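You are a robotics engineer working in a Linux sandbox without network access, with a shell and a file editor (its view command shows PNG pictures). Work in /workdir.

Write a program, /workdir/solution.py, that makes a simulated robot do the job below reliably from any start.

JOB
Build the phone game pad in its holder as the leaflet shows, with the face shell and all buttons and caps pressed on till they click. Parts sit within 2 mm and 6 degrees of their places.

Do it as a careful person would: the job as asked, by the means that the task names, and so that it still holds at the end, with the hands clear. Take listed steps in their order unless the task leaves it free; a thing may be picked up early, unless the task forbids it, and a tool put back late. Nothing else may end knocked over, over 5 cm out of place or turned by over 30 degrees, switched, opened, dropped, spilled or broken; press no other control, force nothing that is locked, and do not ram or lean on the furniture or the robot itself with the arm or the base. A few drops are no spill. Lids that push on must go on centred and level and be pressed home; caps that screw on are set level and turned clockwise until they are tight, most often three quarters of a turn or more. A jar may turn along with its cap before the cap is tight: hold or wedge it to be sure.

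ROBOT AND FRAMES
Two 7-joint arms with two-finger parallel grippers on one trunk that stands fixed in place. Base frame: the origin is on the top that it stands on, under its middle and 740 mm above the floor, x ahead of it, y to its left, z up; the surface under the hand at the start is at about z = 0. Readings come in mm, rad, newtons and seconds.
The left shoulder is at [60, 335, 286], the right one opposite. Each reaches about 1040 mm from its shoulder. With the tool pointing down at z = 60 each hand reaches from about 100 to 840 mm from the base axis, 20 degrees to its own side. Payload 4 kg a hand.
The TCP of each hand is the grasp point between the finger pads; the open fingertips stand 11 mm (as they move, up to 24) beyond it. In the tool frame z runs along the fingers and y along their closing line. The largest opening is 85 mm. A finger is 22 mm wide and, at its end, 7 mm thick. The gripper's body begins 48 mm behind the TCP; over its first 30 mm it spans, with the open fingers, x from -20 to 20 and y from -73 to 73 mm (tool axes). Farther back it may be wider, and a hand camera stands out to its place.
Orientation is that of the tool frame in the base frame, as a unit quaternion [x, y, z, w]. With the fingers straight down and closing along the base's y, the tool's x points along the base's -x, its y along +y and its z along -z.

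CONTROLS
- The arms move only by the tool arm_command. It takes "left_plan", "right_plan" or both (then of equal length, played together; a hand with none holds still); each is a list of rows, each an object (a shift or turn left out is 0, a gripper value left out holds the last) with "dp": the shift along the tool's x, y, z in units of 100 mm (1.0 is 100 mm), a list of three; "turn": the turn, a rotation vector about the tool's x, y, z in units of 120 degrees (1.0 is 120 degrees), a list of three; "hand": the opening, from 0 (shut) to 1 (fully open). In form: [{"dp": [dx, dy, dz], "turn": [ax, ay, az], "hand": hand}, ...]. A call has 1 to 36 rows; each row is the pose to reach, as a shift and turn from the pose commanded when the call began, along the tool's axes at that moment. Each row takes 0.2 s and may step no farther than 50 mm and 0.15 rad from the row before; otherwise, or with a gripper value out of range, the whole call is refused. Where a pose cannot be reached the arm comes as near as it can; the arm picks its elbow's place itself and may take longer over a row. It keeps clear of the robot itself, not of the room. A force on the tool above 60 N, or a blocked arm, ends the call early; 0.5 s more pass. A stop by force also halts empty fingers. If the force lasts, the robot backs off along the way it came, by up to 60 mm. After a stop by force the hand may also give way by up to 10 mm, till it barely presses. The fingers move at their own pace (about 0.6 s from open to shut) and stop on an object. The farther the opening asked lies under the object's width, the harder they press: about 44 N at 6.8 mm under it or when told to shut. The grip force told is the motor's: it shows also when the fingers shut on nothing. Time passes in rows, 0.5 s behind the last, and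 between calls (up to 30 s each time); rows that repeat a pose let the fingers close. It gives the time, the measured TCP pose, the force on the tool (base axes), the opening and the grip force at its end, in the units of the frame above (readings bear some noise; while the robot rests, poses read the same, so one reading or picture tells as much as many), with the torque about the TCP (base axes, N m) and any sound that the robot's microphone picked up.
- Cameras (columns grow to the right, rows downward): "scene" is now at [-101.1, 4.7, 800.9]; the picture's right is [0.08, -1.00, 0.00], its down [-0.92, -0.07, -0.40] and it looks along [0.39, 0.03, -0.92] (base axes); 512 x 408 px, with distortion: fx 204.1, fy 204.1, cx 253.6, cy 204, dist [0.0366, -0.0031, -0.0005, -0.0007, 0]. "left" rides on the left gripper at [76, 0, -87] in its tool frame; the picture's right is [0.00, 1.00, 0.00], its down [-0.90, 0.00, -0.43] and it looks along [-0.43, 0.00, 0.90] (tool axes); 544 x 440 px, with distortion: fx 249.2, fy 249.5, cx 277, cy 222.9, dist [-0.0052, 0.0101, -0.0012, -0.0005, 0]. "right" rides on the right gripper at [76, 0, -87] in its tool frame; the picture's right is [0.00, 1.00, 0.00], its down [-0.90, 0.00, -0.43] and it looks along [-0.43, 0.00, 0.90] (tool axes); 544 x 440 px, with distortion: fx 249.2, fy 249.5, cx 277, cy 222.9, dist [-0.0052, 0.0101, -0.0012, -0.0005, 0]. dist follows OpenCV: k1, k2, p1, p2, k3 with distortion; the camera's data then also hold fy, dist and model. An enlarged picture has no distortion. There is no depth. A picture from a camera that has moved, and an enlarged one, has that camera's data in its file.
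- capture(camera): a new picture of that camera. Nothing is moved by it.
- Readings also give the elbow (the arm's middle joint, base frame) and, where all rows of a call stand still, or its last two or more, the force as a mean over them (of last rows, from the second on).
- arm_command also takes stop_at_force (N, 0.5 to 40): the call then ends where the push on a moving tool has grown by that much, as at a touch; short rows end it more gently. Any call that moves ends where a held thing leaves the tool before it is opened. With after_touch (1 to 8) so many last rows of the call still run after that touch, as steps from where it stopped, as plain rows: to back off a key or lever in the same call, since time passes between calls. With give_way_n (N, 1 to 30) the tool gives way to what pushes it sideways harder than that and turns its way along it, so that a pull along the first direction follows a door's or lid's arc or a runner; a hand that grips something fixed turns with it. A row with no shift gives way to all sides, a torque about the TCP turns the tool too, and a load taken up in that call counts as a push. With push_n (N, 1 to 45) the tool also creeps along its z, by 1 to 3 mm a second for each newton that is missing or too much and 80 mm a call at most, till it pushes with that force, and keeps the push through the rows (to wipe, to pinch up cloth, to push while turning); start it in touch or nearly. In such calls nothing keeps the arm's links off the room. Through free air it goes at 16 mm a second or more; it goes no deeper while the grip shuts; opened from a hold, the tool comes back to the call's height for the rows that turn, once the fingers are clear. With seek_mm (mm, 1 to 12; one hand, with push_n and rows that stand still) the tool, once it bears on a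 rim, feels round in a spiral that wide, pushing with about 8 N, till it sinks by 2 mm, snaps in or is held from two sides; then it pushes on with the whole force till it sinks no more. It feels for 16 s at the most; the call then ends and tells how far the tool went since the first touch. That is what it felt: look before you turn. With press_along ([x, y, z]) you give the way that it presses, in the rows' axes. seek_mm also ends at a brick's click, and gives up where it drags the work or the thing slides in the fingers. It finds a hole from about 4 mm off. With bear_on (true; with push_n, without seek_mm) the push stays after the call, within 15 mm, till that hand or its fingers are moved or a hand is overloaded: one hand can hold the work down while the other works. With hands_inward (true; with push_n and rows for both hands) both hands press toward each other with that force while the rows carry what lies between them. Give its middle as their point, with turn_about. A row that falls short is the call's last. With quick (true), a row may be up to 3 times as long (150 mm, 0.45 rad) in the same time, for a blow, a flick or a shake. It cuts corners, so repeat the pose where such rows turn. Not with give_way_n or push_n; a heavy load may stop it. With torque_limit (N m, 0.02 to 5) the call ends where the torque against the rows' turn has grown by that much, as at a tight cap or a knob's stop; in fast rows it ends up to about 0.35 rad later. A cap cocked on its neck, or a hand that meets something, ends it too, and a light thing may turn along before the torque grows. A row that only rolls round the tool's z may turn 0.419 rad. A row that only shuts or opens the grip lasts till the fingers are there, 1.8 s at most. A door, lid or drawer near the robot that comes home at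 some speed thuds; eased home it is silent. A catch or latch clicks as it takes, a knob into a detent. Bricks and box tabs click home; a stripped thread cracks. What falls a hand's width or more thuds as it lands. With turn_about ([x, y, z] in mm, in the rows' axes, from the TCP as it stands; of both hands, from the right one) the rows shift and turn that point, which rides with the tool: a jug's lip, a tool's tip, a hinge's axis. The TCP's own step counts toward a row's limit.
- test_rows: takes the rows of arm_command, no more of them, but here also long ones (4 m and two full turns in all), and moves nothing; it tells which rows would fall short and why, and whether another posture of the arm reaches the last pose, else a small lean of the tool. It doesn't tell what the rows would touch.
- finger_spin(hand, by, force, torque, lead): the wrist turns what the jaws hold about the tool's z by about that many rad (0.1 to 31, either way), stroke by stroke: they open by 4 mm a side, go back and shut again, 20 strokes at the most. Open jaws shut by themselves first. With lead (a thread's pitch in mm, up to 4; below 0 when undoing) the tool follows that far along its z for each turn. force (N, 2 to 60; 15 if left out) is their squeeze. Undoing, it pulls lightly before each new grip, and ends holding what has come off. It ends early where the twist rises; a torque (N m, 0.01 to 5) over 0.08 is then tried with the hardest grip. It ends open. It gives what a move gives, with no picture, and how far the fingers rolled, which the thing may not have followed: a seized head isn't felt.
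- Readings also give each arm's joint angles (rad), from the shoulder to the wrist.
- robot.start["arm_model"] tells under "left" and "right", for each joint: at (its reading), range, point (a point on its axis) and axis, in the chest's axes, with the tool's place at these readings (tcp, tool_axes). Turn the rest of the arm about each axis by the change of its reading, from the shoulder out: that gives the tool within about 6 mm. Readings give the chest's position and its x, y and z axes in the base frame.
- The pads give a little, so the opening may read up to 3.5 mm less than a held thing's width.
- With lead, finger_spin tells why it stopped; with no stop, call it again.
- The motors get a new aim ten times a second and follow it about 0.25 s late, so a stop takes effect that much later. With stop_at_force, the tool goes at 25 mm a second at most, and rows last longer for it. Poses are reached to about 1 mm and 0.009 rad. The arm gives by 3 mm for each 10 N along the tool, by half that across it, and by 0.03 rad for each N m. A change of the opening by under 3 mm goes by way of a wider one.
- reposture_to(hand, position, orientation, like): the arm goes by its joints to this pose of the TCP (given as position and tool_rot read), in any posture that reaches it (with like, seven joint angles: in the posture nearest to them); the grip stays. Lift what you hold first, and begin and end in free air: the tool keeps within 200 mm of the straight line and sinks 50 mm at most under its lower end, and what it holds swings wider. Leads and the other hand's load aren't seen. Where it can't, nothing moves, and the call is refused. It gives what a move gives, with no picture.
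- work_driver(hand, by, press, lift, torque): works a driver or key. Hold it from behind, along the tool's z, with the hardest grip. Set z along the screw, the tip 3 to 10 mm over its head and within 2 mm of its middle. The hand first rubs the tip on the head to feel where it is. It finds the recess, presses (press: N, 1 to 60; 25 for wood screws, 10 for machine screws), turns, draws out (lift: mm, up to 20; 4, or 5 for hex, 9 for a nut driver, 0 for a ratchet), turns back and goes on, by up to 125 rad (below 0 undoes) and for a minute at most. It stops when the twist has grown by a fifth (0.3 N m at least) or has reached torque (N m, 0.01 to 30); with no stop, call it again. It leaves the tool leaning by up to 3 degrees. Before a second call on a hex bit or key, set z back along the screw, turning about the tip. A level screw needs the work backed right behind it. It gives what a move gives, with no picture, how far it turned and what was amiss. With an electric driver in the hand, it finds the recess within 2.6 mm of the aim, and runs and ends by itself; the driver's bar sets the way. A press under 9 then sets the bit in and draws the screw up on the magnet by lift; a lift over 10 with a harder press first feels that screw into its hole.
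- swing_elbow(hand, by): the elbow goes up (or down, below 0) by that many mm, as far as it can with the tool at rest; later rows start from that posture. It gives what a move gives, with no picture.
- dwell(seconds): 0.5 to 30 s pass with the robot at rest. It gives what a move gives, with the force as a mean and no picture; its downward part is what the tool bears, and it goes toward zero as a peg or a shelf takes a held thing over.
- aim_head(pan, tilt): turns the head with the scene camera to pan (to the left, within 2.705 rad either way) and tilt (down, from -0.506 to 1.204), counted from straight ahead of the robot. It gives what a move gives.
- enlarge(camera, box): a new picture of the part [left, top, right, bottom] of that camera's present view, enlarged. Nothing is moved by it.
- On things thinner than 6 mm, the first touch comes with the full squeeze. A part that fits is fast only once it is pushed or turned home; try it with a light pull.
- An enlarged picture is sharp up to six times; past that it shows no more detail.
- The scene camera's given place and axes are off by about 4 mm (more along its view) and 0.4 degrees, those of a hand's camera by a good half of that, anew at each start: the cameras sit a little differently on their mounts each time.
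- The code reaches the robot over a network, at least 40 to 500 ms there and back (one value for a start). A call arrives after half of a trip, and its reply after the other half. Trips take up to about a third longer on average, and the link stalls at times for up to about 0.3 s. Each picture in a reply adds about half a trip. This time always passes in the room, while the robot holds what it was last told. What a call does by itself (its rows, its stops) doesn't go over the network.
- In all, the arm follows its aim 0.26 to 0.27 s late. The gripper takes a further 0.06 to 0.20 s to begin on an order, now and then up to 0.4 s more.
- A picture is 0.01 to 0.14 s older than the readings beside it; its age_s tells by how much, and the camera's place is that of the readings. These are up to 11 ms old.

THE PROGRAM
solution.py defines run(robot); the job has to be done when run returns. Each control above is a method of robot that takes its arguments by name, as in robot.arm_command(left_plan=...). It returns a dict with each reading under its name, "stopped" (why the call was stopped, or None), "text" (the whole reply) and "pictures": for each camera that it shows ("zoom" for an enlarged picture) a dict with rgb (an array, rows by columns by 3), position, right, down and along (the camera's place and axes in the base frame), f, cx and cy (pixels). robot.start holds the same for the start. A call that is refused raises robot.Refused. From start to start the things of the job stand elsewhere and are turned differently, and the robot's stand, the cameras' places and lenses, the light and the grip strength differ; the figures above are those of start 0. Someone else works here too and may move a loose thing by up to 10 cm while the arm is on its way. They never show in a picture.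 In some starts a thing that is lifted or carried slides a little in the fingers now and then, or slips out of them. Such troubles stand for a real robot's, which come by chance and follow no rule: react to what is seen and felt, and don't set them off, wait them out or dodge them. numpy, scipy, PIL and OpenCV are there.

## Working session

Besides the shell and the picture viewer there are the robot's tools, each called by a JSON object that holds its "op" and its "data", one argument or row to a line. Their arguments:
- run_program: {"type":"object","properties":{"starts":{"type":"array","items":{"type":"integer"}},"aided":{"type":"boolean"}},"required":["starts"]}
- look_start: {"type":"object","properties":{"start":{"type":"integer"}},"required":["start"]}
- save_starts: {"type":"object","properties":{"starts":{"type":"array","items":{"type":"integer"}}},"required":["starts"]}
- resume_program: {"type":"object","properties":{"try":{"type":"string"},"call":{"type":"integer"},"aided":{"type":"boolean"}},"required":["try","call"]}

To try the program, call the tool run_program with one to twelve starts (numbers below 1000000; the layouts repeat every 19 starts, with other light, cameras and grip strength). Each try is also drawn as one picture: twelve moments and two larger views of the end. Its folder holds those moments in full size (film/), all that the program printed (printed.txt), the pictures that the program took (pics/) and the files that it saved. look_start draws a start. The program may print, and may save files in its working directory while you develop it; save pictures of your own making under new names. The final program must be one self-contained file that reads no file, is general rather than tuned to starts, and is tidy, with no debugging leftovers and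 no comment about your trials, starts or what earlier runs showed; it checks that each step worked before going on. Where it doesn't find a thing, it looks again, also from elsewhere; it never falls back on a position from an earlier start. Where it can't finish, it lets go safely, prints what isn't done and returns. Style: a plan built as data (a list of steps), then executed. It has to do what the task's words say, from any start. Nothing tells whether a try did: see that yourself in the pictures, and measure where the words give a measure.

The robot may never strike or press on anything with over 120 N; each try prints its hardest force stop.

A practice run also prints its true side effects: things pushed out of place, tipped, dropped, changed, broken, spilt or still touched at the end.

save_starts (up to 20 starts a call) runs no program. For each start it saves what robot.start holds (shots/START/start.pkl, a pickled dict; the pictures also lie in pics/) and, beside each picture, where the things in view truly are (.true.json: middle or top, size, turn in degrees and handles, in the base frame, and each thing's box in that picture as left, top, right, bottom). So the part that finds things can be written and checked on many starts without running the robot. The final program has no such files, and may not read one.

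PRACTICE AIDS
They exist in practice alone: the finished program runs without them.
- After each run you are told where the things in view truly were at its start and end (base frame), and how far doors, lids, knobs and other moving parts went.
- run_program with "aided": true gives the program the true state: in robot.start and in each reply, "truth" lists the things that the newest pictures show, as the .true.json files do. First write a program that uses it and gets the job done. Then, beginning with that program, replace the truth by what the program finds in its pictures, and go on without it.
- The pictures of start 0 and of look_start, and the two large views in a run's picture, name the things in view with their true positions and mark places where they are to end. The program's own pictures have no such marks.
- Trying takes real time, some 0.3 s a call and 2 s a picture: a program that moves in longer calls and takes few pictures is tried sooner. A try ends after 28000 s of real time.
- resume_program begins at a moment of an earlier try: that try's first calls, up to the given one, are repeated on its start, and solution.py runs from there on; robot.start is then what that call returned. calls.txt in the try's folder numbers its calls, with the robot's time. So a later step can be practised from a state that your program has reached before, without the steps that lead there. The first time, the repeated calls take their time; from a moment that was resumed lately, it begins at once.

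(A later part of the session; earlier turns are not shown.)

```bash
cd /workdir && cat src/d_robot.py src/e_table.py
```

```text
# ---------------------------------------------------------------- the robot

DOWN = np.diag([1.0, -1.0, -1.0, 1.0])
WIDEST = 85.0
MAST = [Prism(circle(52), 0, 70), box(-60, 62, -33, 33, 0, 135), rod((0, 0, 130), (-210, 0, 750), 24)]


def fingertip(width):
    """How far the fingertips stand beyond the TCP at this opening."""
    return min(23.8, np.sqrt(58.5 ** 2 - (width / 2 - 5) ** 2) - 34.2)


def skin(solid, gap):
    """Points all over the surface of a box."""
    axes = [np.linspace(a, b, int(np.ceil((b - a) / gap)) + 1) for a, b in zip(*solid.bounds)]
    points = np.stack(np.meshgrid(*axes), -1).reshape(-1, 3)
    return points[solid.distance(points) > -0.01]


Hand = namedtuple('Hand', 'solids fingers body')


@lru_cache(None)
def hand_model(width):
    """The hand at an opening, in the tool's frame: its solids, and points on fingers and body."""
    tip, half = fingertip(width), width / 2
    knuckle = 58 + 15 * width / WIDEST
    fingers = [box(-11, 11, y, y + 7.3, tip - 36, tip) for y in (half, -half - 7.3)]
    links = [box(-14, 14, y, y + 24, -48, tip - 34) for y in (half, -half - 24)]
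    body = [box(-20, 20, -knuckle, knuckle, -78, -42), box(-36, 36, -50, 50, -145, -78)]
    camera = [box(40, 92, -56, 56, -108, -74), box(36, 92, -25, 25, -150, -108)]
    return Hand(fingers + links + body, np.vstack([skin(s, 3) for s in fingers]),
                np.vstack([skin(s, 14) for s in links + body + camera]))


class Arm:
    """One arm with its hand and camera: what it can reach, and its moves."""

    def __init__(self, rig, side):
        self.rig, self.side = rig, side
        start = rig.robot.start
        model, chest = start['arm_model'][side], np.array(start['chest position'])
        self.zero, self.limits = np.array(model['at']), np.array(model['range'])
        self.pivots, self.axes = model['point'] + chest, model['axis'] / norm(model['axis'])[:, None]
        self.flange = np.eye(4)
        self.flange[:3] = np.c_[np.transpose(model['tool_axes']), model['tcp'] + chest]
        self.base = self.pivots[0, :2]
        self.outward = np.sign(self.base[1])
        self.lens = View(start['pictures'][side])
        self.mount = inv(self.tool) @ self.lens.told       # the camera's pose in the tool's frame
        self.correction = np.eye(4)       # of the camera's place on its mount
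        self.offset = np.eye(4)           # between the camera's told place and the tool's readings
        self.aim = self.tool              # the pose last commanded
        self.holder = None
        self.parked = self.joints

    def read(self, name):
        return np.array(self.rig.readings[self.side + '_' + name], float)

    @property
    def tool(self):
        place = np.eye(4)
        place[:3] = np.c_[Rotation.from_quat(self.read('tool_rot')).as_matrix(), self.read('position')]
        return place

    @property
    def joints(self):
        return self.read('joint angles')

    @property
    def width(self):
        return float(np.clip(self.read('grip_width'), 0, WIDEST))

    def forward(self, joints):
        """The tool's pose, and the joints' pivots and axes, in a posture."""
        place, pivots, axes = np.eye(4), [], []
        for pivot, axis, angle in zip(self.pivots, self.axes, joints - self.zero):
            pivots.append(carry(place, pivot))
            axes.append(place[:3, :3] @ axis)
            turn = twist([0, 0, 0, *axis * angle])
            turn[:3, 3] = pivot - carry(turn, pivot)
            place = place @ turn
        return place @ self.flange, np.array(pivots), np.array(axes)

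    def may_reach(self, target):
        """Whether the wrist would be neither too near the shoulder nor too far from it."""
        return 235 < norm(carry(target, [0, 0, -310]) - [*self.base, self.pivots[1, 2]]) < 725

    def bearing(self, point):
        """The direction in which a point lies from the arm's base."""
        return np.arctan2(point[1] - self.base[1], point[0] - self.base[0])

    def posture(self, target):
        """The joint angles that reach a pose with the elbow up, or None."""
        if not self.may_reach(target):
            return None
        bearing = self.bearing(carry(target, [0, 0, -310]))
        sense = -self.outward
        joints = np.array([sense * bearing, 0.4, 0, 1.9, 0, 0.9, sense * wrap(yaw_of(target) - bearing)])
        for _ in range(25):
            tool, pivots, axes = self.forward(joints)
            error = np.r_[(target - tool)[:3, 3] / 300, untwist(target @ inv(tool))[3:], -joints[2]]
            if np.abs(error).max() < 3e-4:
                joints[6] = wrap(joints[6])
                inside = (joints > self.limits[:, 0] + 0.02) & (joints < self.limits[:, 1] - 0.02)
                return joints if inside.all() and abs(joints[6]) < 2.9 else None
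            slope = np.r_[np.cross(axes, tool[:3, 3] - pivots).T / 300, axes.T, np.eye(7)[2:3]]
            change = np.linalg.solve(slope.T @ slope + 1e-5 * np.eye(7), slope.T @ error)
            joints += change / max(1, np.abs(change).max() / 0.5)
        return None

    def bones(self, joints):
        """The tool's pose, and the ends of the links: base, shoulder, elbow, wrist and hand."""
        tool, pivots, _ = self.forward(joints)
        ends = [[*self.base, 0], [*self.base, pivots[1, 2]], pivots[3], pivots[5], carry(tool, [0, 0, -175])]
        return tool, np.array(ends)

    def solids(self, joints):
        """The links from the base on, and the hand, in a posture."""
        tool, ends = self.bones(joints)
        links = [rod(a, b, radius, 0.9 * radius) for a, b, radius in zip(ends, ends[1:], (47, 56, 52, 47))]
        return links + [s.at(tool) for s in hand_model(round(self.width)).solids]

    def command(self, name, **arguments):
        try:
            return self.rig.call(name, **arguments)
        finally:
            self.aim = self.tool

    def send(self, poses, width=None, **options):
        """Runs one call through the poses; tells why it ended early, if it did."""
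        back = inv(self.aim)
        rows = [{'dp': (v[:3] / 100).tolist(), 'turn': (v[3:] / np.radians(120)).tolist()}
                for v in (untwist(back @ p) for p in poses)]
        if width is not None:
            rows[0]['hand'] = float(np.clip(width / WIDEST, 0, 1))
        reply = self.command('arm_command', **{self.side + '_plan': rows}, **options)
        if any('out of reach' in key for key in reply):
            raise Trouble('the %s arm falls short' % self.side)
        if not reply['stopped'] and 'push_n' not in options:
            self.aim = between(poses[-1], self.tool, 0.3)
        return reply['stopped']

    def way(self, target, step):
        """The poses on the straight way to a target."""
        change = untwist(inv(self.aim) @ target)
        count = int(np.clip(np.ceil(max(norm(change[:3]) / step, norm(change[3:]) / 0.1)), 1, 36))
        return [between(self.aim, target, (k + 1) / count) for k in range(count)]

    def move(self, target, step=20, width=None):
        stopped = self.send(self.way(target, step), width)
        if stopped:
            raise Trouble('the %s arm stopped: %s' % (self.side, stopped))

    def settle(self, target, within=0.4):
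        """Moves to a pose and corrects the level error that is left."""
        for _ in range(4):
            self.move(target)
            if apart(self.tool, target) < within:
                break

    def feel(self, target, force, step=3):
        """Moves toward a pose till the push has grown by the force; tells whether it has."""
        return bool(self.send(self.way(target, step), stop_at_force=force))

    def seek(self):
        """Feels round for the place at which the held thing sinks in."""
        self.send([self.aim] * 2, push_n=10, seek_mm=3)

    def open_to(self, width):
        self.send([self.aim], width)

    def swing(self, joints, target):
        """Goes by the joints to a posture and its pose."""
        reply = self.command('reposture_to', hand=self.side, position=target[:3, 3].tolist(), like=joints.tolist(),
                             orientation=Rotation.from_matrix(target[:3, :3]).as_quat().tolist())
        if reply['stopped']:
            raise Trouble('the %s arm stopped: %s' % (self.side, reply['stopped']))

    def sight(self, tool):
        """The view that the camera would have with the tool at a pose."""
        view = copy(self.lens)
        view.camera = tool @ self.mount
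        view.blockers = [s.at(tool) for s in hand_model(round(self.width)).solids]
        return view

    def look(self, points):
        """An enlarged picture of these points."""
        sight = self.sight(self.tool)
        view = View(self.rig.enlarge(self.side, sight, points))
        view.camera = self.offset @ view.told @ self.correction
        view.blockers = sight.blockers
        RECORD.append((self.side, self.tool, self.width, view.rgb, view.told, view.camera, view.f, view.centre))  #D
        return view


KEYS = {'truth', 'left_mean force', 'right_mean force'}  #D


class Rig:
    """The whole robot, with its newest readings."""

    def __init__(self, robot):
        self.robot, self.readings = robot, dict(robot.start)
        self.arms = [Arm(self, 'left'), Arm(self, 'right')]
        self.sounds = []
        KEYS.update(robot.start)  #D

    def call(self, name, **arguments):
        try:
            reply = getattr(self.robot, name)(**arguments)
        except self.robot.Refused as refusal:
            raise Trouble('%s was refused: %s' % (name, refusal))
        self.readings.update(reply)
        self.sounds += re.findall('snap|pop', str(reply.get('heard', '')))
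        self.calls = getattr(self, 'calls', 0) + 1  #D
        news = {k: reply[k] for k in set(reply) - KEYS if not any(w in k for w in ('joints allow', 'times; it has', 'stopped (', 'stopped in row', 'taken'))}  #D
        if news:  #D
            log('>>', news)  #D
        if reply['stopped'] and 'as much as was asked' not in reply['stopped']:  #D
            log('>> stopped', reply['stopped'][:250])  #D
        if 'left the tool' in (reply['stopped'] or ''):
            raise Slip('the part slipped out of the fingers')
        return reply

    def other(self, arm):
        return self.arms[arm is self.arms[0]]

    def enlarge(self, camera, view, points):
        """The enlarged picture of that part of a camera's view in which the points lie."""
        uv = np.clip(view.project(points), 0, view.size)
        zoom = np.clip(((uv.max(0) - uv.min(0) + 12) / view.size).max(), 1 / 6, 1)
        half = view.size * zoom / 2
        middle = np.clip((uv.min(0) + uv.max(0)) / 2, half, view.size - half)
        frame = [int(round(v)) for v in (*middle - half, *middle + half)]
        return self.call('enlarge', camera=camera, box=frame)['pictures']['zoom']


# ---------------------------------------------------------------- the table

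@dataclass(eq=False)
class Thing:
    shape: Shape
    place: np.ndarray

    @property
    def body(self):
        return self.shape.body.at(self.place)

    def overlaps(self, other):
        """Whether the two could not both lie where they are thought to."""
        def intrudes(a, b):
            middle = carry(inv(b.place), a.place[:3, 3]) * [1, 1, 0] + [0, 0, 1]
            return b.shape.body.distance(middle) < a.shape.spans[0][1] / 2 - 1
        twins = self.shape is other.shape and apart(self.place, other.place) < 15
        return twins or intrudes(self, other) or intrudes(other, self)


def largest(marks):
    """The largest connected run or patch of the marks."""
    labels, count = ndimage.label(marks)
    if not count:
        raise Trouble('the head camera does not show the work place')
    return labels == np.bincount(labels[marks]).argmax()


def footprints(solids, margin):
    """The cells of the table that lie under these solids or within the margin."""
    mask = np.zeros(CELL_X.shape, np.uint8)
    for solid in solids:
        cells = ((ASIDE, AHEAD) - solid.corners[:, 1::-1]) / 2
        cv2.fillConvexPoly(mask, cv2.convexHull(np.int32(cells)), 1)
    return cv2.dilate(mask, np.ones((margin + 1, margin + 1))) > 0


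class Table:
    """What is known of the work place, at first from a view of the head camera."""

    def __init__(self, view):
        self.mat = self.find_mat(view)
        back, left = CELL_X[self.mat].max(), CELL_Y[self.mat].max()
        walls = [box(back + 15, 2000, -2000, 2000, 0, 2000), box(-2000, 2000, left + 15, 2000, 0, 2000)]
        self.tall = MAST + walls + [self.find_leaflet(view)]
        self.holder = self.find_holder(view)
        self.stands = []
        self.loose = []
        self.built = []           # the parts of the pad, each with its place in the holder's frame
        self.mistaken = []        # sightings that a closer look did not bear out
        self.unseen = self.mat.copy()

    @staticmethod
    def find_mat(view):
        near = (CELL_X > 0) & (CELL_X < 650)
        view.level(near & (CELL_X < 450) & (np.abs(CELL_Y) < 350))
        across = (view.plain & near).sum(0) > 0.25 * (view.free & near).sum(0) + 3
        across = largest(ndimage.binary_closing(ndimage.binary_opening(across, iterations=5), iterations=15))
        along = largest(view.plain[:, across].sum(1) > 0.15 * view.free[:, across].sum(1))
        return along[:, None] & across

    def find_leaflet(self, view):
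        """A solid round the leaflet, which leans back from its foot."""
        paper = np.pad(view.tints[..., 0] > 0.2, ((1, 0), (0, 0)), constant_values=True)
        paper = ndimage.binary_fill_holes(paper)[1:] & self.mat & (CELL_X > 350)
        paper = ndimage.maximum_filter(largest(ndimage.minimum_filter(paper, 41)), 41)
        cells = np.c_[CELL_X[paper], CELL_Y[paper]]
        left, right = (cells[(cells @ (-1, side)).argmax()] for side in (0.5, -0.5))
        (dx, dy), half = left - right, norm(left - right) / 2 + 3
        upright = pose(*(left + right) / 2, 0, np.arctan2(-dx, dy)) @ twist([0, 0, 0, PI / 2, 0, 0])
        return Prism(np.array([(-3, 0), (195, 0), (195, 270), (125, 270)]), -half, half).at(upright)

    @staticmethod
    def find_holder(view):
        """The holder's pose; its side for the thumb sticks faces the robot."""
        score, place = max(view.sightings(HOLDER, 3), key=lambda s: s[0], default=(0, None))
        if score < 0.3:
            raise Trouble('the holder is not seen')
        return pose(*place[:2, 3], 0, wrap(yaw_of(place) + PI / 2, PI) - PI / 2)

    def fixed(self):
        pad = [part.shape.body.at(self.holder @ part.place) for part in self.built]
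        return self.tall + pad + [s.at(self.holder) for s in [HOLDER.body] + HOLDER.solids]

    def solids(self, but=None):
        return self.fixed() + self.stands + [thing.body for thing in self.loose if thing is not but]

    def missing(self):
        return Counter(step.shape for step in PLAN) - Counter(t.shape for t in self.loose + self.built)

    def find_parts(self, view):
        """Adds those of the missing parts that the view shows, the large ones and those on stands first."""
        view.free &= self.mat
        view.cover(self.fixed(), 2)
        if view.free.sum() < 500:
            return
        self.unseen &= ~ndimage.binary_erosion(view.free, iterations=5)
        view.level(view.free)
        for first in (True, False):
            view.cover([thing.body for thing in self.loose] + ([] if first else self.stands), 4)
            found = [(score, Thing(shape, place)) for shape, count in self.missing().items()
                     if (shape.large or shape.rest > 0) == first for score, place in view.sightings(shape, count + 5)]
            for score, thing in sorted(found, key=lambda f: -f[0]):
                known = self.loose + [t for t in self.mistaken if t.shape is thing.shape]
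                DEBUG.append((score, thing.shape.name, thing.place[:2, 3], any(thing.overlaps(t) for t in known), self.missing()[thing.shape]))  #D
                if score > 0.38 and self.missing()[thing.shape] and not any(thing.overlaps(t) for t in known):
                    self.loose.append(thing)
            self.note_stands()

    def note_stands(self):
        """The board comes on a block and the rubbers on a rail; both stay when the parts are taken."""
        board, rubbers = ([t.place for t in self.loose if t.shape is s and t.place[2, 3] > 5] for s in (BOARD, RUBBER))
        stands = [box(-66, 66, -23.5, 23.5, -11, 0).at(place) for place in board]
        if len(rubbers) == 2 and apart(*rubbers) < 90:
            middle, (dx, dy) = (rubbers[0] + rubbers[1])[:2, 3] / 2, (rubbers[0] - rubbers[1])[:2, 3]
            stands.append(box(-58, 58, -15, 15, 0, 11).at(pose(*middle, 0, np.arctan2(dy, dx))))
        self.stands = stands + [s for s in self.stands if clearance(s.corners.mean(0)[None], stands, 1) > 0]


DEBUG = []  #D
```

```bash
cd /workdir && cat src/f_plan.py
```

```text
# ---------------------------------------------------------------- finding ways

HOVER = 65.0
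LIMB = 58.0

# A way to take a part: the arm, the tool's pose in the part's frame, the part's width between the
# fingers and the opening on the way to it. The turn says which of the part's like poses is meant.
Grip = namedtuple('Grip', 'arm hold width opening turn')


def hold_at(turn, shift, tip, width, tilt=0.0):
    """The tool's pose in a part's frame, with the lowest fingertip at this height and the hand leaning by tilt."""
    corner = np.sign(tilt) * pose(x=1)[:3, 3]
    lean = twist([*2 * corner, 0, tilt, 0]) @ pose(*-11 * corner)
    return pose(z=tip, yaw=turn) @ pose(x=shift) @ lean @ pose(z=fingertip(width)) @ DOWN


def drawn_back(tool, by=HOVER):
    return tool @ pose(z=-by)


def like_turns(shape):
    return np.arange(0, 2 * PI - 0.01, shape.period or PI / 12)


class Planner:
    """Works out grips, viewpoints and routes that keep the arms clear of everything known."""

    def __init__(self, rig, table):
        self.rig, self.table = rig, table

    def obstacles(self, arm, but=None):
        """The solids on the table, the other arm where it waits, and the arm's own foot."""
        other = self.rig.other(arm)
        return self.table.solids(but) + other.solids(other.parked) + arm.solids(arm.parked)[:1]

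    @staticmethod
    def hand_room(tool, width, solids, enough=6.0):
        """The fingers' distance from the solids; the rest of the hand has to keep farther off."""
        hand = hand_model(round(width))
        body = carry(tool, hand.body)
        return min(clearance(carry(tool, hand.fingers), solids, enough),
                   clearance(body, solids, enough + 4) - 4, body[:, 2].min() - 4)

    def arm_room(self, arm, joints, solids):
        """The links' distance from the solids."""
        _, ends = arm.bones(joints)
        axis = np.linspace(ends[1:-1], ends[2:], 12).reshape(-1, 3)
        return clearance(axis, solids[:-1], LIMB + 30) - LIMB

    def reaches(self, arm, tools, solids):
        """The arm's posture at the first of these poses, if it can take them all; else None."""
        postures = []
        for tool in tools:
            postures.append(arm.posture(tool))
            if postures[-1] is None or self.arm_room(arm, postures[-1], solids) < 0:
                return None
        return postures[0] if np.ptp(postures, axis=0).max() < 1.2 else None

    def approach_room(self, tool, width, opening, solids):
        """The room that the hand has on its way down to a grip and while it shuts."""
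        room = self.hand_room(tool, width, solids)
        for back in (0, 8, 30, HOVER):
            if room > 0:
                room = min(room, self.hand_room(drawn_back(tool, back), opening, solids))
        return room

    def seat_holds(self, step):
        """The holds with which the fingers fit in at a step's seat, each with a cost."""
        shape, table = step.shape, self.table
        seat = self.seat(step) @ pose(z=step.let_go)
        solids = HOLDER.solids + [s.at(part.place) for part in table.built for s in part.shape.solids]
        (turn, width), holds = shape.spans[0], []
        shifts = (0, -14, 14) if shape.large else (0, -3, 3, -6, 6)
        for extra, shift in product({*like_turns(shape).round(4), round(PI, 4)}, shifts):
            hold = hold_at(turn + extra, shift, shape.tip, width)
            room = min(clearance(carry(seat @ hold, hand_model(round(w)).fingers), solids, 2.5) for w in (width, width + 3))
            if room > 0.7:
                holds.append((abs(shift) / max(shifts) - room, hold))
        return sorted(holds, key=lambda h: h[0])

    def seat(self, step):
        """A step's seat in the holder's frame."""
        base = next((part.place for part in self.table.built if part.shape is step.onto), np.eye(4))
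        return base @ step.seat

    def direct_grip(self, thing, step, banned):
        """The best grip with which one arm can both take the thing and put it in its seat."""
        shape, width, options = thing.shape, thing.shape.spans[0][1], []
        for arm in self.rig.arms:
            solids = self.obstacles(arm, thing)
            seat = arm.holder @ self.seat(step) @ pose(z=step.let_go)
            for cost, hold in self.seat_holds(step):
                there = self.reaches(arm, [drawn_back(seat @ hold, 40), seat @ hold], solids[:len(self.table.tall)] + solids[-1:])
                for turn in like_turns(shape) if there is not None else ():
                    tool = thing.place @ pose(yaw=turn) @ hold
                    roll = -arm.outward * wrap(yaw_of(tool) - arm.bearing(tool[:, 3]))
                    effort = abs(roll - there[6]) + 0.5 * abs(roll - arm.joints[6]) + 0.3 * abs(roll)
                    reach = norm(tool[:2, 3] - arm.base) + norm(seat[:2, 3] - arm.base)
                    idle = np.abs(arm.joints - arm.parked).max() < 0.05
                    options.append((2 * cost + 0.5 * effort + reach / 400 + 1.5 * idle, arm, hold, turn, solids))
        return self.first_fit(thing, [(c, Grip(a, h, width, 0, t), s) for c, a, h, t, s in options], banned)

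    def any_grip(self, thing, banned):
        """The best grip with which an arm can lift the thing at all, with the hand leaning if need be."""
        shape, options = thing.shape, []
        tip = shape.tip if thing.place[2, 3] > 5 or shape is BOARD else 1.5
        shifts = (0, -20, 20, -40, 40) if shape.large else (0, -6, 6)
        for arm in self.rig.arms:
            solids = self.obstacles(arm, thing)
            for k, (turn, width) in enumerate(shape.spans if shape.period else shape.spans[:1]):
                for extra, shift, tilt in product({*like_turns(shape).round(4), round(PI, 4)}, shifts,
                                                  np.radians([0, -15, 15, -25, 25, -35, 35, -42, 42, -50, 50])):
                    cost = k + abs(shift) / max(shifts) + 6 * abs(tilt) + norm(thing.place[:2, 3] - arm.base) / 400
                    options.append((cost, Grip(arm, hold_at(turn + extra, shift, tip, width, tilt), width, 0, 0.0), solids))
        return self.first_fit(thing, options, banned)

    def first_fit(self, thing, options, banned):
        """The cheapest of the options that has room, given as cost, grip and obstacles; or None."""
        best = (np.inf, None)
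        for cost, grip, solids in sorted(options, key=lambda o: o[0]):
            if cost >= best[0]:
                break
            tool = self.tool_at(thing, grip)
            if not grip.arm.may_reach(tool) or any(a is grip.arm and np.abs(t - tool)[:3, :3].max() < 0.2
                                                    and apart(t, tool) < 10 for a, t in banned):
                continue
            for spare, extra in ((10, 0), (5, 1.5)):
                room = self.approach_room(tool, grip.width, grip.width + spare, solids)
                total = cost + extra + max(0, 4 - room)
                if room > 1 and total < best[0] and self.reaches(grip.arm, [drawn_back(tool), tool], solids) is not None:
                    best = (total, grip._replace(opening=grip.width + spare))
        return best[1]

    @staticmethod
    def tool_at(thing, grip):
        """The tool's pose for a grip, with the fingertips clear of the table."""
        tool = thing.place @ pose(yaw=grip.turn) @ grip.hold
        lowest = carry(tool, hand_model(round(grip.width)).fingers)[:, 2].min()
        return pose(z=max(0, 0.4 - lowest)) @ tool

    def free_place(self, thing, grip, step):
        """A place on the mat to set a held thing down, from where it can be taken to its seat."""
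        arm, table, shape = grip.arm, self.table, thing.shape
        free = table.mat & ~table.unseen & ~footprints(table.solids(thing), 0)
        room = 2 * cv2.distanceTransform(np.uint8(free), cv2.DIST_L2, 3)
        seat = table.holder @ self.seat(step)
        finishers = [a for a in self.rig.arms if 250 < norm(seat[:2, 3] - a.base) < 700] or self.rig.arms
        solids, options = self.obstacles(arm, thing), []
        for i, j in np.argwhere(room[::8, ::8] > shape.radius + 16) * 8:
            spot = np.array([CELL_X[i, j], CELL_Y[i, j]])
            if norm(spot) > 190 and any(280 < norm(spot - a.base) < 650 for a in finishers):
                cost = norm(spot - seat[:2, 3]) + 0.5 * norm(spot - arm.tool[:2, 3]) - 5 * min(room[i, j] - shape.radius, 50)
                options += [(cost + 40 * abs(yaw), pose(*spot, 0, yaw_of(arm.tool @ inv(grip.hold)) + yaw))
                            for yaw in np.arange(-5, 7) * PI / 6]
        for _, place in sorted(options, key=lambda o: o[0]):
            tool = self.tool_at(Thing(shape, place), grip._replace(turn=0.0))
            if (arm.may_reach(tool) and self.approach_room(tool, grip.width, grip.width + 8, solids) > 5
                    and self.reaches(arm, [drawn_back(tool), tool], solids) is not None):
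                return place
        raise Trouble('there is no free place for the %s' % shape.name)

    def viewpoint(self, arm, point, height, yaws, aside=0.0):
        """A pose of the tool, at about this height, from which its camera sees the point; or None."""
        solids = self.obstacles(arm)
        for z, slant, yaw in product((height, height + 70, height + 140), (0.25, 0.0, 0.5), yaws):
            tool = pose(*point[:2], z, yaw) @ pose(slant * (z + 87) - 76, aside) @ DOWN
            if self.hand_room(tool, WIDEST, solids, 20) < 15:
                continue
            joints = self.reaches(arm, [tool], solids)
            if joints is not None:
                sight = arm.sight(tool)
                sight.blockers += self.table.tall + solids[len(self.table.solids()):] + arm.solids(joints)[1:3]
                if sight.shows(np.array([point])).all():
                    return tool
        return None

    def route(self, arm, target, load=None, but=None):
        """The postures by which the arm gets to a pose, with the points of a load in the tool's frame."""
        start, goal = arm.joints, arm.posture(target)
        if goal is None:
            raise Trouble('the %s arm cannot get there' % arm.side)
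        solids, width = self.obstacles(arm, but), arm.width

        def room(joints):
            tool = arm.forward(joints)[0]
            points = carry(tool, hand_model(round(width)).fingers[::7] if load is None else load)
            return min(self.hand_room(tool, width, solids, 15), self.arm_room(arm, joints, solids) + 10,
                       clearance(points, solids, 15), points[:, 2].min() - 5)

        @lru_cache(None)
        def clear(i, j):
            a, b = stations[i], stations[j]
            count = int(np.abs(b - a)[:6].max() / 0.04 + abs(b - a)[6] / 0.2) + 3
            least = min(room(a), room(b), 13) - 2
            return all(room(q) > least for q in np.linspace(a, b, count)[1:-1])

        stations = [start, goal]
        if clear(0, 1):
            return [goal]
        stations += [q for q in self.waypoints(arm, target, goal) if q is not None and room(q) > 10]
        lengths = norm(np.array(stations)[:, None, :6] - np.array(stations)[:, :6])
        ways = [(0, i, j, 1) for i, j in product(range(2, len(stations)), repeat=2)]
        ways.sort(key=lambda w: lengths[w[:-1], w[1:]].sum() + 0.4 * (w[1] != w[2]))
        for _, i, j, _ in ways[:4000]:
            if clear(0, i) and clear(j, 1) and clear(i, j):
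                return [stations[k] for k in dict.fromkeys((i, j, 1))]
        raise Trouble('the %s arm finds no way there' % arm.side)

    @staticmethod
    def waypoints(arm, target, goal):
        """Postures round both ends of a move, and on arcs between them."""
        for end, dx, dy, dz in product((arm.tool, target), (-90, 0, 60), (-70, 0, 70), (0, 70)):
            yield arm.posture(pose(dx, dy, dz) @ end)
        level = max(arm.tool[2, 3], target[2, 3])
        for radius, z in product((270, 350, 450, 580), (level, level + 50, level + 130, 400)):
            joints = arm.posture(pose(arm.base[0] + radius, arm.base[1], z) @ DOWN)
            for share in (0, 0.5, 1) if joints is not None else ():
                first, *_, last = arm.joints + share * (goal - arm.joints)
                yield np.r_[first, joints[1:6], last]

    def waiting_posture(self, arm):
        """A posture high up and as far out to the arm's own side as the walls allow."""
        for bearing in arm.outward * np.radians([60, 45, 30, 15]):
            tool = pose(*arm.base, 330, bearing) @ pose(x=290) @ DOWN
            if self.hand_room(tool, WIDEST, self.table.tall, 30) > 25:
                return arm.posture(tool)
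        return arm.parked
```

```bash
cd /workdir && cat src/g_work.py src/z_dev.py
```

```text
# ---------------------------------------------------------------- doing the job

class Worker:
    """Carries the plan out."""

    def __init__(self, robot):
        self.rig = Rig(robot)
        self.head = np.eye(4)
        self.table = self.planner = None
        self.held = None
        self.banned = []

    # -- getting about

    def travel(self, arm, target):
        """Takes the tool to a pose by a clear route, with the other arm out of the way."""
        self.park(self.rig.other(arm))
        self.drive(arm, target)

    def drive(self, arm, target):
        thing, load = None, None
        if self.held and self.held[1].arm is arm:
            thing, grip = self.held
            load = carry(inv(grip.hold), thing.shape.body.corners)
        route = self.planner.route(arm, target, load, thing)
        for joints in route[:-1]:
            arm.swing(joints, arm.forward(joints)[0])
        if np.abs(route[-1] - arm.joints).max() > 0.01:
            arm.swing(route[-1], target)

    def park(self, arm):
        if np.abs(arm.joints - arm.parked).max() > 0.05:
            self.drive(arm, arm.forward(arm.parked)[0])

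    # -- looking round

    def head_pictures(self):
        """The table in enlarged pictures of the head camera."""
        self.rig.call('aim_head', pan=0.0, tilt=1.1)
        self.lens = View(self.rig.call('capture', camera='scene')['pictures']['scene'])
        cells = [spots(rounded(290, 335, 0, x, y), 0) for x in (620, 350, 80) for y in range(-660, 661, 330)]
        return [self.rig.enlarge('scene', self.lens, cell) for cell in cells]

    def overhead(self, views):
        return Overhead(views, MAST + [s for arm in self.rig.arms for s in arm.solids(arm.joints)])

    def set_up(self):
        """Finds the fixed things, calibrates the cameras on the holder and looks for the parts."""
        for arm in self.rig.arms:
            target = pose(arm.base[0] + 270, arm.base[1], 430) @ DOWN
            arm.parked = arm.posture(target)
            arm.swing(arm.parked, target)
        pictures = self.head_pictures()
        hiding = MAST + [s for arm in self.rig.arms for s in arm.solids(arm.joints)]
        self.table = Table(Overhead([View(p) for p in pictures], hiding))
        close = self.rig.enlarge('scene', self.lens, carry(self.table.holder, spots(rounded(230, 140), 12)))
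        self.planner = Planner(self.rig, self.table)
        for arm in self.rig.arms:
            arm.parked = self.planner.waiting_posture(arm)
        for arm in self.rig.arms[::-1]:
            self.calibrate(arm)
        holder = self.rig.arms[0].holder
        self.head, _, rest = calibrate([View(close)], HOLDER, holder, np.zeros(6), 0.002)
        log('head', untwist(self.head) * [1, 1, 1, 1e3, 1e3, 1e3], rest)  #D
        views = [View(p, self.head) for p in pictures]
        self.table = self.planner.table = Table(Overhead(views, hiding))
        self.table.holder = holder
        self.table.find_parts(Overhead(views, hiding))
        log('missing', [s.name for s in self.table.missing()])  #D
        self.explore(list(self.table.missing()))
        for t in self.table.loose:  #D
            log(t.shape.name, t.place[:3, 3].round(), np.degrees(yaw_of(t.place)).round())  #D

    def calibrate(self, arm):
        """Finds how the hand's camera sits on its mount, and where this arm has the holder."""
        holder, views, tools = self.table.holder, [], []
        bearing = arm.bearing(holder[:, 3])
        for roll, height, aside in ((-2.3, 190, 50), (-1.4, 90, -20), (-0.5, 170, -50), (0.5, 90, 20), (1.4, 150, 60),
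                                    (2.3, 110, -40)):
            yaws = bearing + roll + np.array([0, 0.3, -0.3, 0.6, -0.6])
            tool = self.planner.viewpoint(arm, holder[:3, 3] + [0, 0, 12], height, yaws, aside)
            if tool is not None:
                self.travel(arm, tool)
                views.append(arm.look(carry(holder, spots(rounded(215, 125), 12))))
                tools.append(arm.tool)
        if len(views) < 3:
            raise Trouble('the %s hand cannot look at the holder' % arm.side)
        slope = np.vstack([np.c_[tool[:3, :3], np.eye(3, 2)] for tool in tools])
        gaps = np.concatenate([(tool - view.told)[:3, 3] for tool, view in zip(tools, views)])
        arm.offset = pose(*np.linalg.lstsq(slope, gaps, rcond=None)[0][3:])
        for view in views:
            view.camera = view.told = arm.offset @ view.told
        arm.correction, arm.holder, rest = calibrate(views, HOLDER, holder, (20, 20, 0, 0, 0, 0.1))
        log(arm.side, 'calibrated', arm.offset[:2, 3], untwist(arm.correction) * [1, 1, 1, 1e3, 1e3, 1e3], arm.holder[:2, 3], np.degrees(yaw_of(arm.holder)), rest)  #D
        mounts = [inv(tool) @ view.told @ arm.correction for tool, view in zip(tools, views)]
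        arm.mount = mounts[0] @ twist(np.mean([untwist(inv(mounts[0]) @ m) for m in mounts], 0))
        if rest > 0.4:
            raise Trouble('the %s camera does not agree with itself' % arm.side)
        self.table.holder = arm.holder

    def look_round(self, point):
        """Looks for missing parts round a point of the table, with a hand's camera."""
        for arm in sorted(self.rig.arms, key=lambda a: norm(point[:2] - a.base)):
            bearing = arm.bearing(point)
            tool = self.planner.viewpoint(arm, point, 190, bearing + np.array([0, 0.8, -0.8, 1.6, -1.6, 2.4, -2.4]))
            if tool is not None:
                self.travel(arm, tool)
                self.table.find_parts(self.overhead([arm.look(spots(circle(150, *point[:2]), 0))]))
                return

    def explore(self, shapes):
        """Looks into the places not yet seen until none of these shapes is missing."""
        table = self.table
        table.unseen &= ~footprints(table.fixed() + [arm.solids(arm.parked)[0] for arm in self.rig.arms], 8)
        while any(table.missing()[shape] for shape in shapes):
            open_cells = ndimage.binary_erosion(table.unseen, iterations=3)
            if not open_cells.any():
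                return
            weight = cv2.GaussianBlur(np.float32(open_cells), (0, 0), 25) * open_cells * (1.2 - CELL_X / AHEAD)
            cell = np.unravel_index(weight.argmax(), weight.shape)
            point = np.array([CELL_X[cell], CELL_Y[cell], 5.0])
            log('explore', point, [s.name for s in table.missing()])  #D
            self.look_round(point)
            table.unseen &= np.hypot(CELL_X - point[0], CELL_Y - point[1]) > 35

    def survey(self):
        """Forgets where the loose parts lay and looks for them all again."""
        for arm in self.rig.arms:
            self.park(arm)
        views = [View(p, self.head) for p in self.head_pictures()]
        self.table.loose, self.table.unseen = [], self.table.mat.copy()
        self.table.find_parts(self.overhead(views))

    def find(self, shape):
        """The known things of a shape, after looking for them if there are none."""
        for search_more in (lambda: None, lambda: self.explore([shape]), self.survey, lambda: self.explore([shape])):
            search_more()
            things = [t for t in self.table.loose if t.shape is shape]
            if things:
                return things
        raise Trouble('no %s is to be found' % shape.name)

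    def inspect(self, arm, thing):
        """Measures a loose thing from close by; tells whether it is there."""
        shape = thing.shape
        view = arm.look(carry(thing.place, shape.body.corners * [1 + 12 / shape.radius, 1 + 12 / shape.radius, 1]))
        guesses = [pose(*thing.place[:2, 3], z, yaw_of(thing.place)) for z in {0.0, shape.rest}]
        try:
            place, share = max((recognise(view, shape, g, 12, 0.2) for g in guesses), key=lambda f: f[1])
        except Trouble:
            return False
        log('inspect', len(RECORD) - 1, shape.name, place[:3, 3], np.degrees(yaw_of(place)), 'moved', apart(place, thing.place), 'share', share)  #D
        if share > 0.45:
            thing.place = place
        return share > 0.45

    # -- handling

    def choose(self, step):
        """The thing to take next and the grip; also tells whether that grip serves for the seat."""
        things = sorted(self.find(step.shape), key=lambda t: apart(t.place, self.table.holder))
        for thing in things:
            grip = self.planner.direct_grip(thing, step, self.banned)
            if grip:
                return thing, grip, True
        for thing in things:
            grip = self.planner.any_grip(thing, self.banned)
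            if grip:
                return thing, grip, False
        raise Trouble('no hand can get at the %s' % step.shape.name)

    def approach(self, step):
        """Brings a hand over a part for the step, and measures the part from there."""
        thing, grip, direct = self.choose(step)
        for _ in range(6):
            hover = drawn_back(self.planner.tool_at(thing, grip))
            log('grip', grip.arm.side, 'direct' if direct else 'relay', hover[:3, 3], np.degrees(yaw_of(hover)), 'opening', grip.opening, 'hold', untwist(grip.hold @ DOWN))  #D
            self.travel(grip.arm, hover)
            grip.arm.open_to(min(WIDEST, grip.width + 30) if thing.shape.large else grip.opening)
            before = thing.place
            if not self.inspect(grip.arm, thing):
                self.table.loose.remove(thing)
                self.table.mistaken = self.table.mistaken[-3:] + [thing]
                self.look_round(before[:3, 3] * [1, 1, 0] + [0, 0, 5])
            elif apart(before, thing.place) < 6 and np.abs(untwist(inv(before) @ thing.place))[5] < 0.3:
                tool = self.planner.tool_at(thing, grip)
                if self.planner.approach_room(tool, grip.width, grip.opening, self.planner.obstacles(grip.arm, thing)) > 0.5:
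                    return thing, grip, direct
            thing, grip, direct = self.choose(step)
        raise Trouble('the %s does not stay where it is seen' % step.shape.name)

    def pick(self, thing, grip):
        """Takes a thing that has just been measured, and lifts it."""
        arm, tool = grip.arm, self.planner.tool_at(thing, grip)
        self.banned.append((arm, tool))
        arm.move(drawn_back(tool, 22), width=grip.opening)
        arm.settle(drawn_back(tool, 22))
        touched = arm.feel(tool, 4, 3)
        if not touched and norm((arm.tool - tool)[:3, 3]) > 0.9:
            touched = arm.feel(tool, 4)
        log('at grip', touched, untwist(inv(tool) @ arm.tool) * [1, 1, 1, 57, 57, 57], arm.read('ft_force'))  #D
        if norm((arm.tool - tool)[:3, 3]) > (1.4 if touched else 2.5):
            raise Trouble('something is in the way of the fingers')
        arm.open_to(grip.width - 7)
        log('shut', arm.width, arm.read('finger_force'), untwist(inv(tool) @ arm.tool) * [1, 1, 1, 57, 57, 57])  #D
        if not grip.width - 3.5 < arm.width < grip.width + 1.5:
            arm.open_to(grip.opening)
            raise Trouble('the fingers did not get the %s' % thing.shape.name)
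        shift = untwist(inv(arm.tool) @ thing.place @ pose(yaw=grip.turn) @ grip.hold)
        self.held = thing, grip._replace(hold=grip.hold @ pose(-shift[0], 0, -shift[2]), turn=0.0)
        self.table.loose.remove(thing)
        self.banned.pop()
        self.in_hand()  #D
        arm.move(pose(z=12) @ arm.tool, 6)
        arm.move(drawn_back(tool))

    def in_hand(self):
        """How far the held thing has shifted in the fingers."""
        thing, grip = self.held
        place = grip.arm.tool @ inv(grip.hold)
        view = grip.arm.look(carry(place, thing.shape.body.corners * 1.3))
        view.camera = grip.arm.tool @ grip.arm.mount
        seen, share = fit(view, thing.shape, place, (1, 1, 0, 0, 0, 0.03), (2, 1.2, 0.8, 0.5, 0.4))
        shift = untwist(inv(grip.arm.tool) @ seen @ grip.hold)
        log('in hand', len(RECORD) - 1, shift[[0, 1, 5]] * [1, 1, 57], 'share', share, 'width', grip.arm.width)  #D
        RECORD[-1] = RECORD[-1][:5] + (view.camera,) + RECORD[-1][6:] + (thing.shape.name, place)  #D
        return norm(carry(seen, thing.shape.body.corners) - carry(place, thing.shape.body.corners)).max() if share > 0.45 else np.inf

    def let_go(self, spare):
        thing, grip = self.held
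        grip.arm.open_to(grip.width + spare)
        self.held = None

    def set_down(self, step):
        """Sets the held thing down on a free part of the mat."""
        thing, grip = self.held
        arm, place = grip.arm, self.planner.free_place(thing, grip, step)
        tool = place @ grip.hold
        log('set down', place[:3, 3])  #D
        self.travel(arm, drawn_back(tool))
        arm.move(pose(z=22) @ tool)
        arm.feel(pose(z=-4) @ tool, 2.5, 2)
        thing.place = pose(*(arm.tool @ inv(grip.hold))[:2, 3], 0, yaw_of(place))
        self.let_go(8)
        self.table.loose.append(thing)
        arm.move(drawn_back(tool))

    def insert(self, step):
        """Puts the held thing in its seat and lets go of it."""
        thing, grip = self.held
        arm, place = grip.arm, self.planner.seat(step)
        tool = arm.holder @ place @ grip.hold
        tool = pose(*getattr(self, 'test', (0, 0))) @ tool  #D
        self.travel(arm, drawn_back(tool, 40))
        if self.in_hand() > 2:
            raise Trouble('the %s has slid in the fingers' % thing.shape.name)
        deep = thing.shape.tip + fingertip(grip.width) - grip.hold[2, 3]
        arm.settle(drawn_back(tool, step.depth + 4))
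        log('over seat', untwist(inv(tool) @ arm.tool) * [1, 1, 1, 57, 57, 57])  #D
        self.rig.sounds = []
        touched = arm.feel(drawn_back(tool, step.let_go + deep if step.let_go else -4), 8, 1.5)
        log('in seat', touched, untwist(inv(tool) @ arm.tool) * [1, 1, 1, 57, 57, 57], arm.read('ft_force'), 'deep', deep)  #D
        limit = step.let_go + max(1.3, 0.25 * step.depth)
        if touched and (arm.tool - tool)[2, 3] > limit:
            arm.seek()
            log('sought', untwist(inv(tool) @ arm.tool) * [1, 1, 1, 57, 57, 57], arm.read('ft_force'))  #D
            if (arm.tool - tool)[2, 3] > limit:
                raise Trouble('the %s does not go in' % thing.shape.name)
        self.let_go(3.5)
        self.table.built.append(Thing(step.shape, place))
        arm.move(drawn_back(arm.tool, 10), 5)
        arm.move(drawn_back(tool, 40))
        return arm

    def press(self, arm, step):
        """Presses the part last put in with the shut fingers, till it clicks."""
        top = arm.holder @ self.table.built[-1].place @ pose(z=step.shape.height + fingertip(0))
        top = pose(*top[:3, 3], yaw_of(arm.tool)) @ DOWN
        arm.open_to(0)
        arm.settle(drawn_back(top, 10), 0.6)
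        for force in (step.press, 2 * step.press):
            arm.feel(top @ pose(z=0.4 * force + 2), force, 1)
            log('press', force, untwist(inv(top) @ arm.tool)[:3], arm.read('ft_force'))  #D
            if self.rig.sounds[-1:] == ['snap']:
                break
        arm.move(drawn_back(top, 40))
        if self.rig.sounds[-1:] != ['snap']:
            print('NO CLICK')  #D

    def check(self, arm):
        """Looks whether the part last put in sits in its place."""
        part = self.table.built[-1]
        shape, place = part.shape, arm.holder @ part.place
        arm.open_to(WIDEST if shape.large else 40)
        view = arm.look(carry(place, shape.body.corners * (1 + 14 / shape.radius)))
        seen, share = fit(view, shape, place, UPRIGHT, (2, 1.2, 0.8, 0.5, 0.4))
        log('placed', len(RECORD) - 1, untwist(inv(place) @ seen)[[0, 1, 5]] * [1, 1, 57], share)  #D
        RECORD[-1] += (shape.name, place)  #D
        if shape.large and share > 0.45 and apart(seen, place) < 1.8:
            part.place = inv(arm.holder) @ seen

    def recover(self, step, trouble):
        """Gets the hands free and clear after something went wrong, and looks at the table again."""
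        if isinstance(trouble, Slip):
            self.held[1].arm.open_to(self.held[1].width + 10)
            log('SLIP at', self.held[1].arm.tool[:3, 3], self.rig.readings['clock'])  #D
            self.held = None
        for arm in self.rig.arms:
            if arm.tool[2, 3] < 95:
                arm.move(pose(z=95 - arm.tool[2, 3]) @ arm.tool, 8)
        if self.held:
            self.set_down(step)
        else:
            self.survey()

    def build(self, step):
        """Does one step of the plan."""
        trouble = None
        for _ in range(8):
            try:
                if trouble:
                    self.recover(step, trouble)
                    trouble = None
                thing, grip, direct = self.approach(step)
                self.pick(thing, grip)
                if not direct:
                    self.set_down(step)
                    continue
                arm = self.insert(step)
                if step.press:
                    self.press(arm, step)
                return self.check(arm)
            except Trouble as error:
                trouble = error
                print('TROUBLE', error)  #D
        raise trouble or Trouble('no grip serves')


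def run(robot):
    worker = Worker(robot)
    worker.set_up()
    for step in PLAN:
        worker.build(step)
    for arm in worker.rig.arms:
        worker.park(arm)


def run(robot):
    import sys, pickle, traceback
    sys.path.insert(0, '/workdir/dev')
    import state
    try:
        if robot.start['clock'] > 0:
            worker, first = state.load(globals(), robot)
            KEYS.update(robot.start)
            worker.rig.readings.update(robot.start)
        else:
            worker, first = Worker(robot), 0
            worker.set_up()
        if 'experiment' in globals():
            return experiment(worker, first)
        for k, step in list(enumerate(PLAN))[first:]:
            state.save(globals(), worker, k)
            print('---', k, step.shape.name, worker.rig.readings['clock'], 'call', worker.rig.calls)
            worker.build(step)
        for arm in worker.rig.arms:
            worker.park(arm)
    finally:
        pickle.dump(RECORD, open('record.pkl', 'wb'))
```

```bash
cd /workdir && for s in 20 21 22 23 24 25; do echo "== $s"; grep -nE "TROUBLE|SLIP|NO CLICK|sought|calibrated|>>|missing|Error|Trouble" runs/015_start$s/printed.txt | grep -v "'heard'" | cut -c1-220 | head -30; done
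```

```text
== 20
1:  right calibrated [ 0.57 -0.38] [ -1.95   3.16   2.29  23.77 -12.96  28.57] [252.36  40.58] -92.19 1.20
14:    raise Trouble('the %s camera does not agree with itself' % arm.side)
15:<run_path>.Trouble: the right camera does not agree with itself
== 21
1:  right calibrated [-0.34  0.91] [ 1.25 -1.2  -5.4   0.26 -2.11 -3.21] [301.68 137.9 ] -89.96 0.11
2:  left calibrated [0.84 0.83] [-3.45  1.12 -0.91  0.62  0.34 -1.19] [301.72 137.98] -90.01 0.13
4:  missing ['rumble motor']
126:TROUBLE reposture_to was refused: it found no way there; nothing moved
136:  >> {'the left tool went since the first touch': [1.2, 1.5, 0.2]}
137:  >> stopped stopped in row 2 (left hand): it sank and bears again, or is held from two sides; the commanded pose is now the measured one
138:  sought [-1.47 -1.72 -0.2  -0.16  0.48  0.39] [ 0.3 -1.5  1.3]
152:TROUBLE something is in the way of the fingers
270:  >> stopped stopped in row 3 (left hand): the held thing left the tool; the commanded pose is now the measured one
271:TROUBLE the part slipped out of the fingers
272:  SLIP at [204.6  98.2  99.3] 870.40
333:TROUBLE reposture_to was refused: it found no way there; nothing moved
394:TROUBLE reposture_to was refused: it found no way there; nothing moved
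455:TROUBLE reposture_to was refused: it found no way there; nothing moved
516:TROUBLE reposture_to was refused: it found no way there; nothing moved
542:TROUBLE reposture_to was refused: it found no way there; nothing moved
568:TROUBLE reposture_to was refused: it found no way there; nothing moved
628:TROUBLE reposture_to was refused: it found no way there; nothing moved
650:    raise trouble or Trouble('no grip serves')
685:    raise Trouble('%s was refused: %s' % (name, refusal))
686:<run_path>.Trouble: reposture_to was refused: it found no way there; nothing moved
== 22
1:  right calibrated [-0.7  -0.12] [ 2.65 -0.58  1.49 -1.63 -2.17  6.21] [302.21 -12.29] -90.25 0.08
2:  left calibrated [-0.44  0.78] [ 0.79 -0.09 -0.8   2.84  0.91 -0.98] [302.08 -12.32] -89.92 0.10
4:  missing []
63:  >> {'the right tool went since the first touch': [1.5, 1.5, -2.6]}
64:  >> stopped stopped in row 2 (right hand): it sank and bears again, or is held from two sides; the commanded pose is now the measured one
65:  sought [-1.52  1.33 -0.5   0.8   0.11 -0.46] [ 0.7 -1.   1. ]
77:  >> {'the left tool went since the first touch': [-1.4, 2.4, 0.3]}
78:  >> stopped stopped in row 2 (left hand): it sank and bears again, or is held from two sides; the commanded pose is now the measured one
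79:  sought [ 0.25  2.76 -0.    1.48 -0.57  0.2 ] [-0.6 -1.2  1.6]
145:  >> {'the left tool went since the first touch': [-2.7, 2.7, -2.3]}
146:  >> stopped stopped in row 2 (left hand): it sank and bears again, or is held from two sides; the commanded pose is now the measured one
147:  sought [-2.29  2.54  0.7   0.32  1.29  0.29] [0.4 0.5 0.5]
198:  >> {'the right tool went since the first touch': [-0.7, -3.1, -6.1]}
199:  >> stopped stopped in row 2 (right hand): it sank and bears again, or is held from two sides; the commanded pose is now the measured one
200:  sought [-2.04 -0.38 -0.5  -0.08 -0.24 -0.25] [ 0.3 -0.5  3.1]
== 23
1:  right calibrated [ 0.6  -0.34] [-1.72  2.28  3.36 -5.39  2.01 -0.82] [ 302.02 -161.71] -89.93 0.10
2:  left calibrated [-0.15 -0.98] [-0.2   0.7   1.35  0.59 -1.03 -4.71] [ 302.16 -161.81] -89.81 0.12
4:  missing ['shoulder bar', 'pink button', 'thumb cap']
== 24
1:  right calibrated [ 0.03 -0.55] [ 0.65  1.87 -5.22  0.17  1.19 -4.44] [301.24  37.81] -90.05 0.12
2:  left calibrated [-0.5 -0.5] [ 2.3  -1.13  1.97 -1.47 -2.14  0.2 ] [301.63  37.59] -90.08 0.12
4:  missing ['shoulder bar', 'pink button']
81:  >> {'the left tool went since the first touch': [1.8, -0.4, 0.3]}
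82:  >> stopped stopped in row 2 (left hand): it sank and bears again, or is held from two sides; the commanded pose is now the measured one
83:  sought [ 1.79 -0.56 -1.7   0.34 -0.91 -0.38] [-0.5  0.5  1.3]
84:TROUBLE the rumble motor does not go in
95:  >> {'the left tool went since the first touch': [-0.7, 2.7, -0.6]}
96:  >> stopped stopped in row 2 (left hand): it sank and bears again, or is held from two sides; the commanded pose is now the measured one
97:  sought [-0.37 -2.04 -1.1  -1.25  0.46 -0.15] [-0.1 -0.4  1.6]
312:TROUBLE the thumb cap has slid in the fingers
== 25
1:  right calibrated [-0.84  0.65] [-2.9  -0.75  2.91  2.83  5.86 -3.36] [301.56 -60.41] -89.88 0.34
2:  left calibrated [0.39 1.15] [ 1.18  1.51  1.2  -5.23 -1.87 -5.07] [301.74 -61.79] -89.94 0.11
4:  missing []
60:  >> {'the right tool went since the first touch': [0.3, -2.6, -1.5]}
61:  >> stopped stopped in row 2 (right hand): it sank and bears again, or is held from two sides; the commanded pose is now the measured one
62:  sought [-0.36 -3.27 -0.2  -1.37 -0.34 -0.12] [ 0.2 -0.1  1.3]
161:TROUBLE the home button has slid in the fingers
174:NO CLICK
282:TROUBLE the thumb cap has slid in the fingers
291:TROUBLE the thumb cap has slid in the fingers
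```

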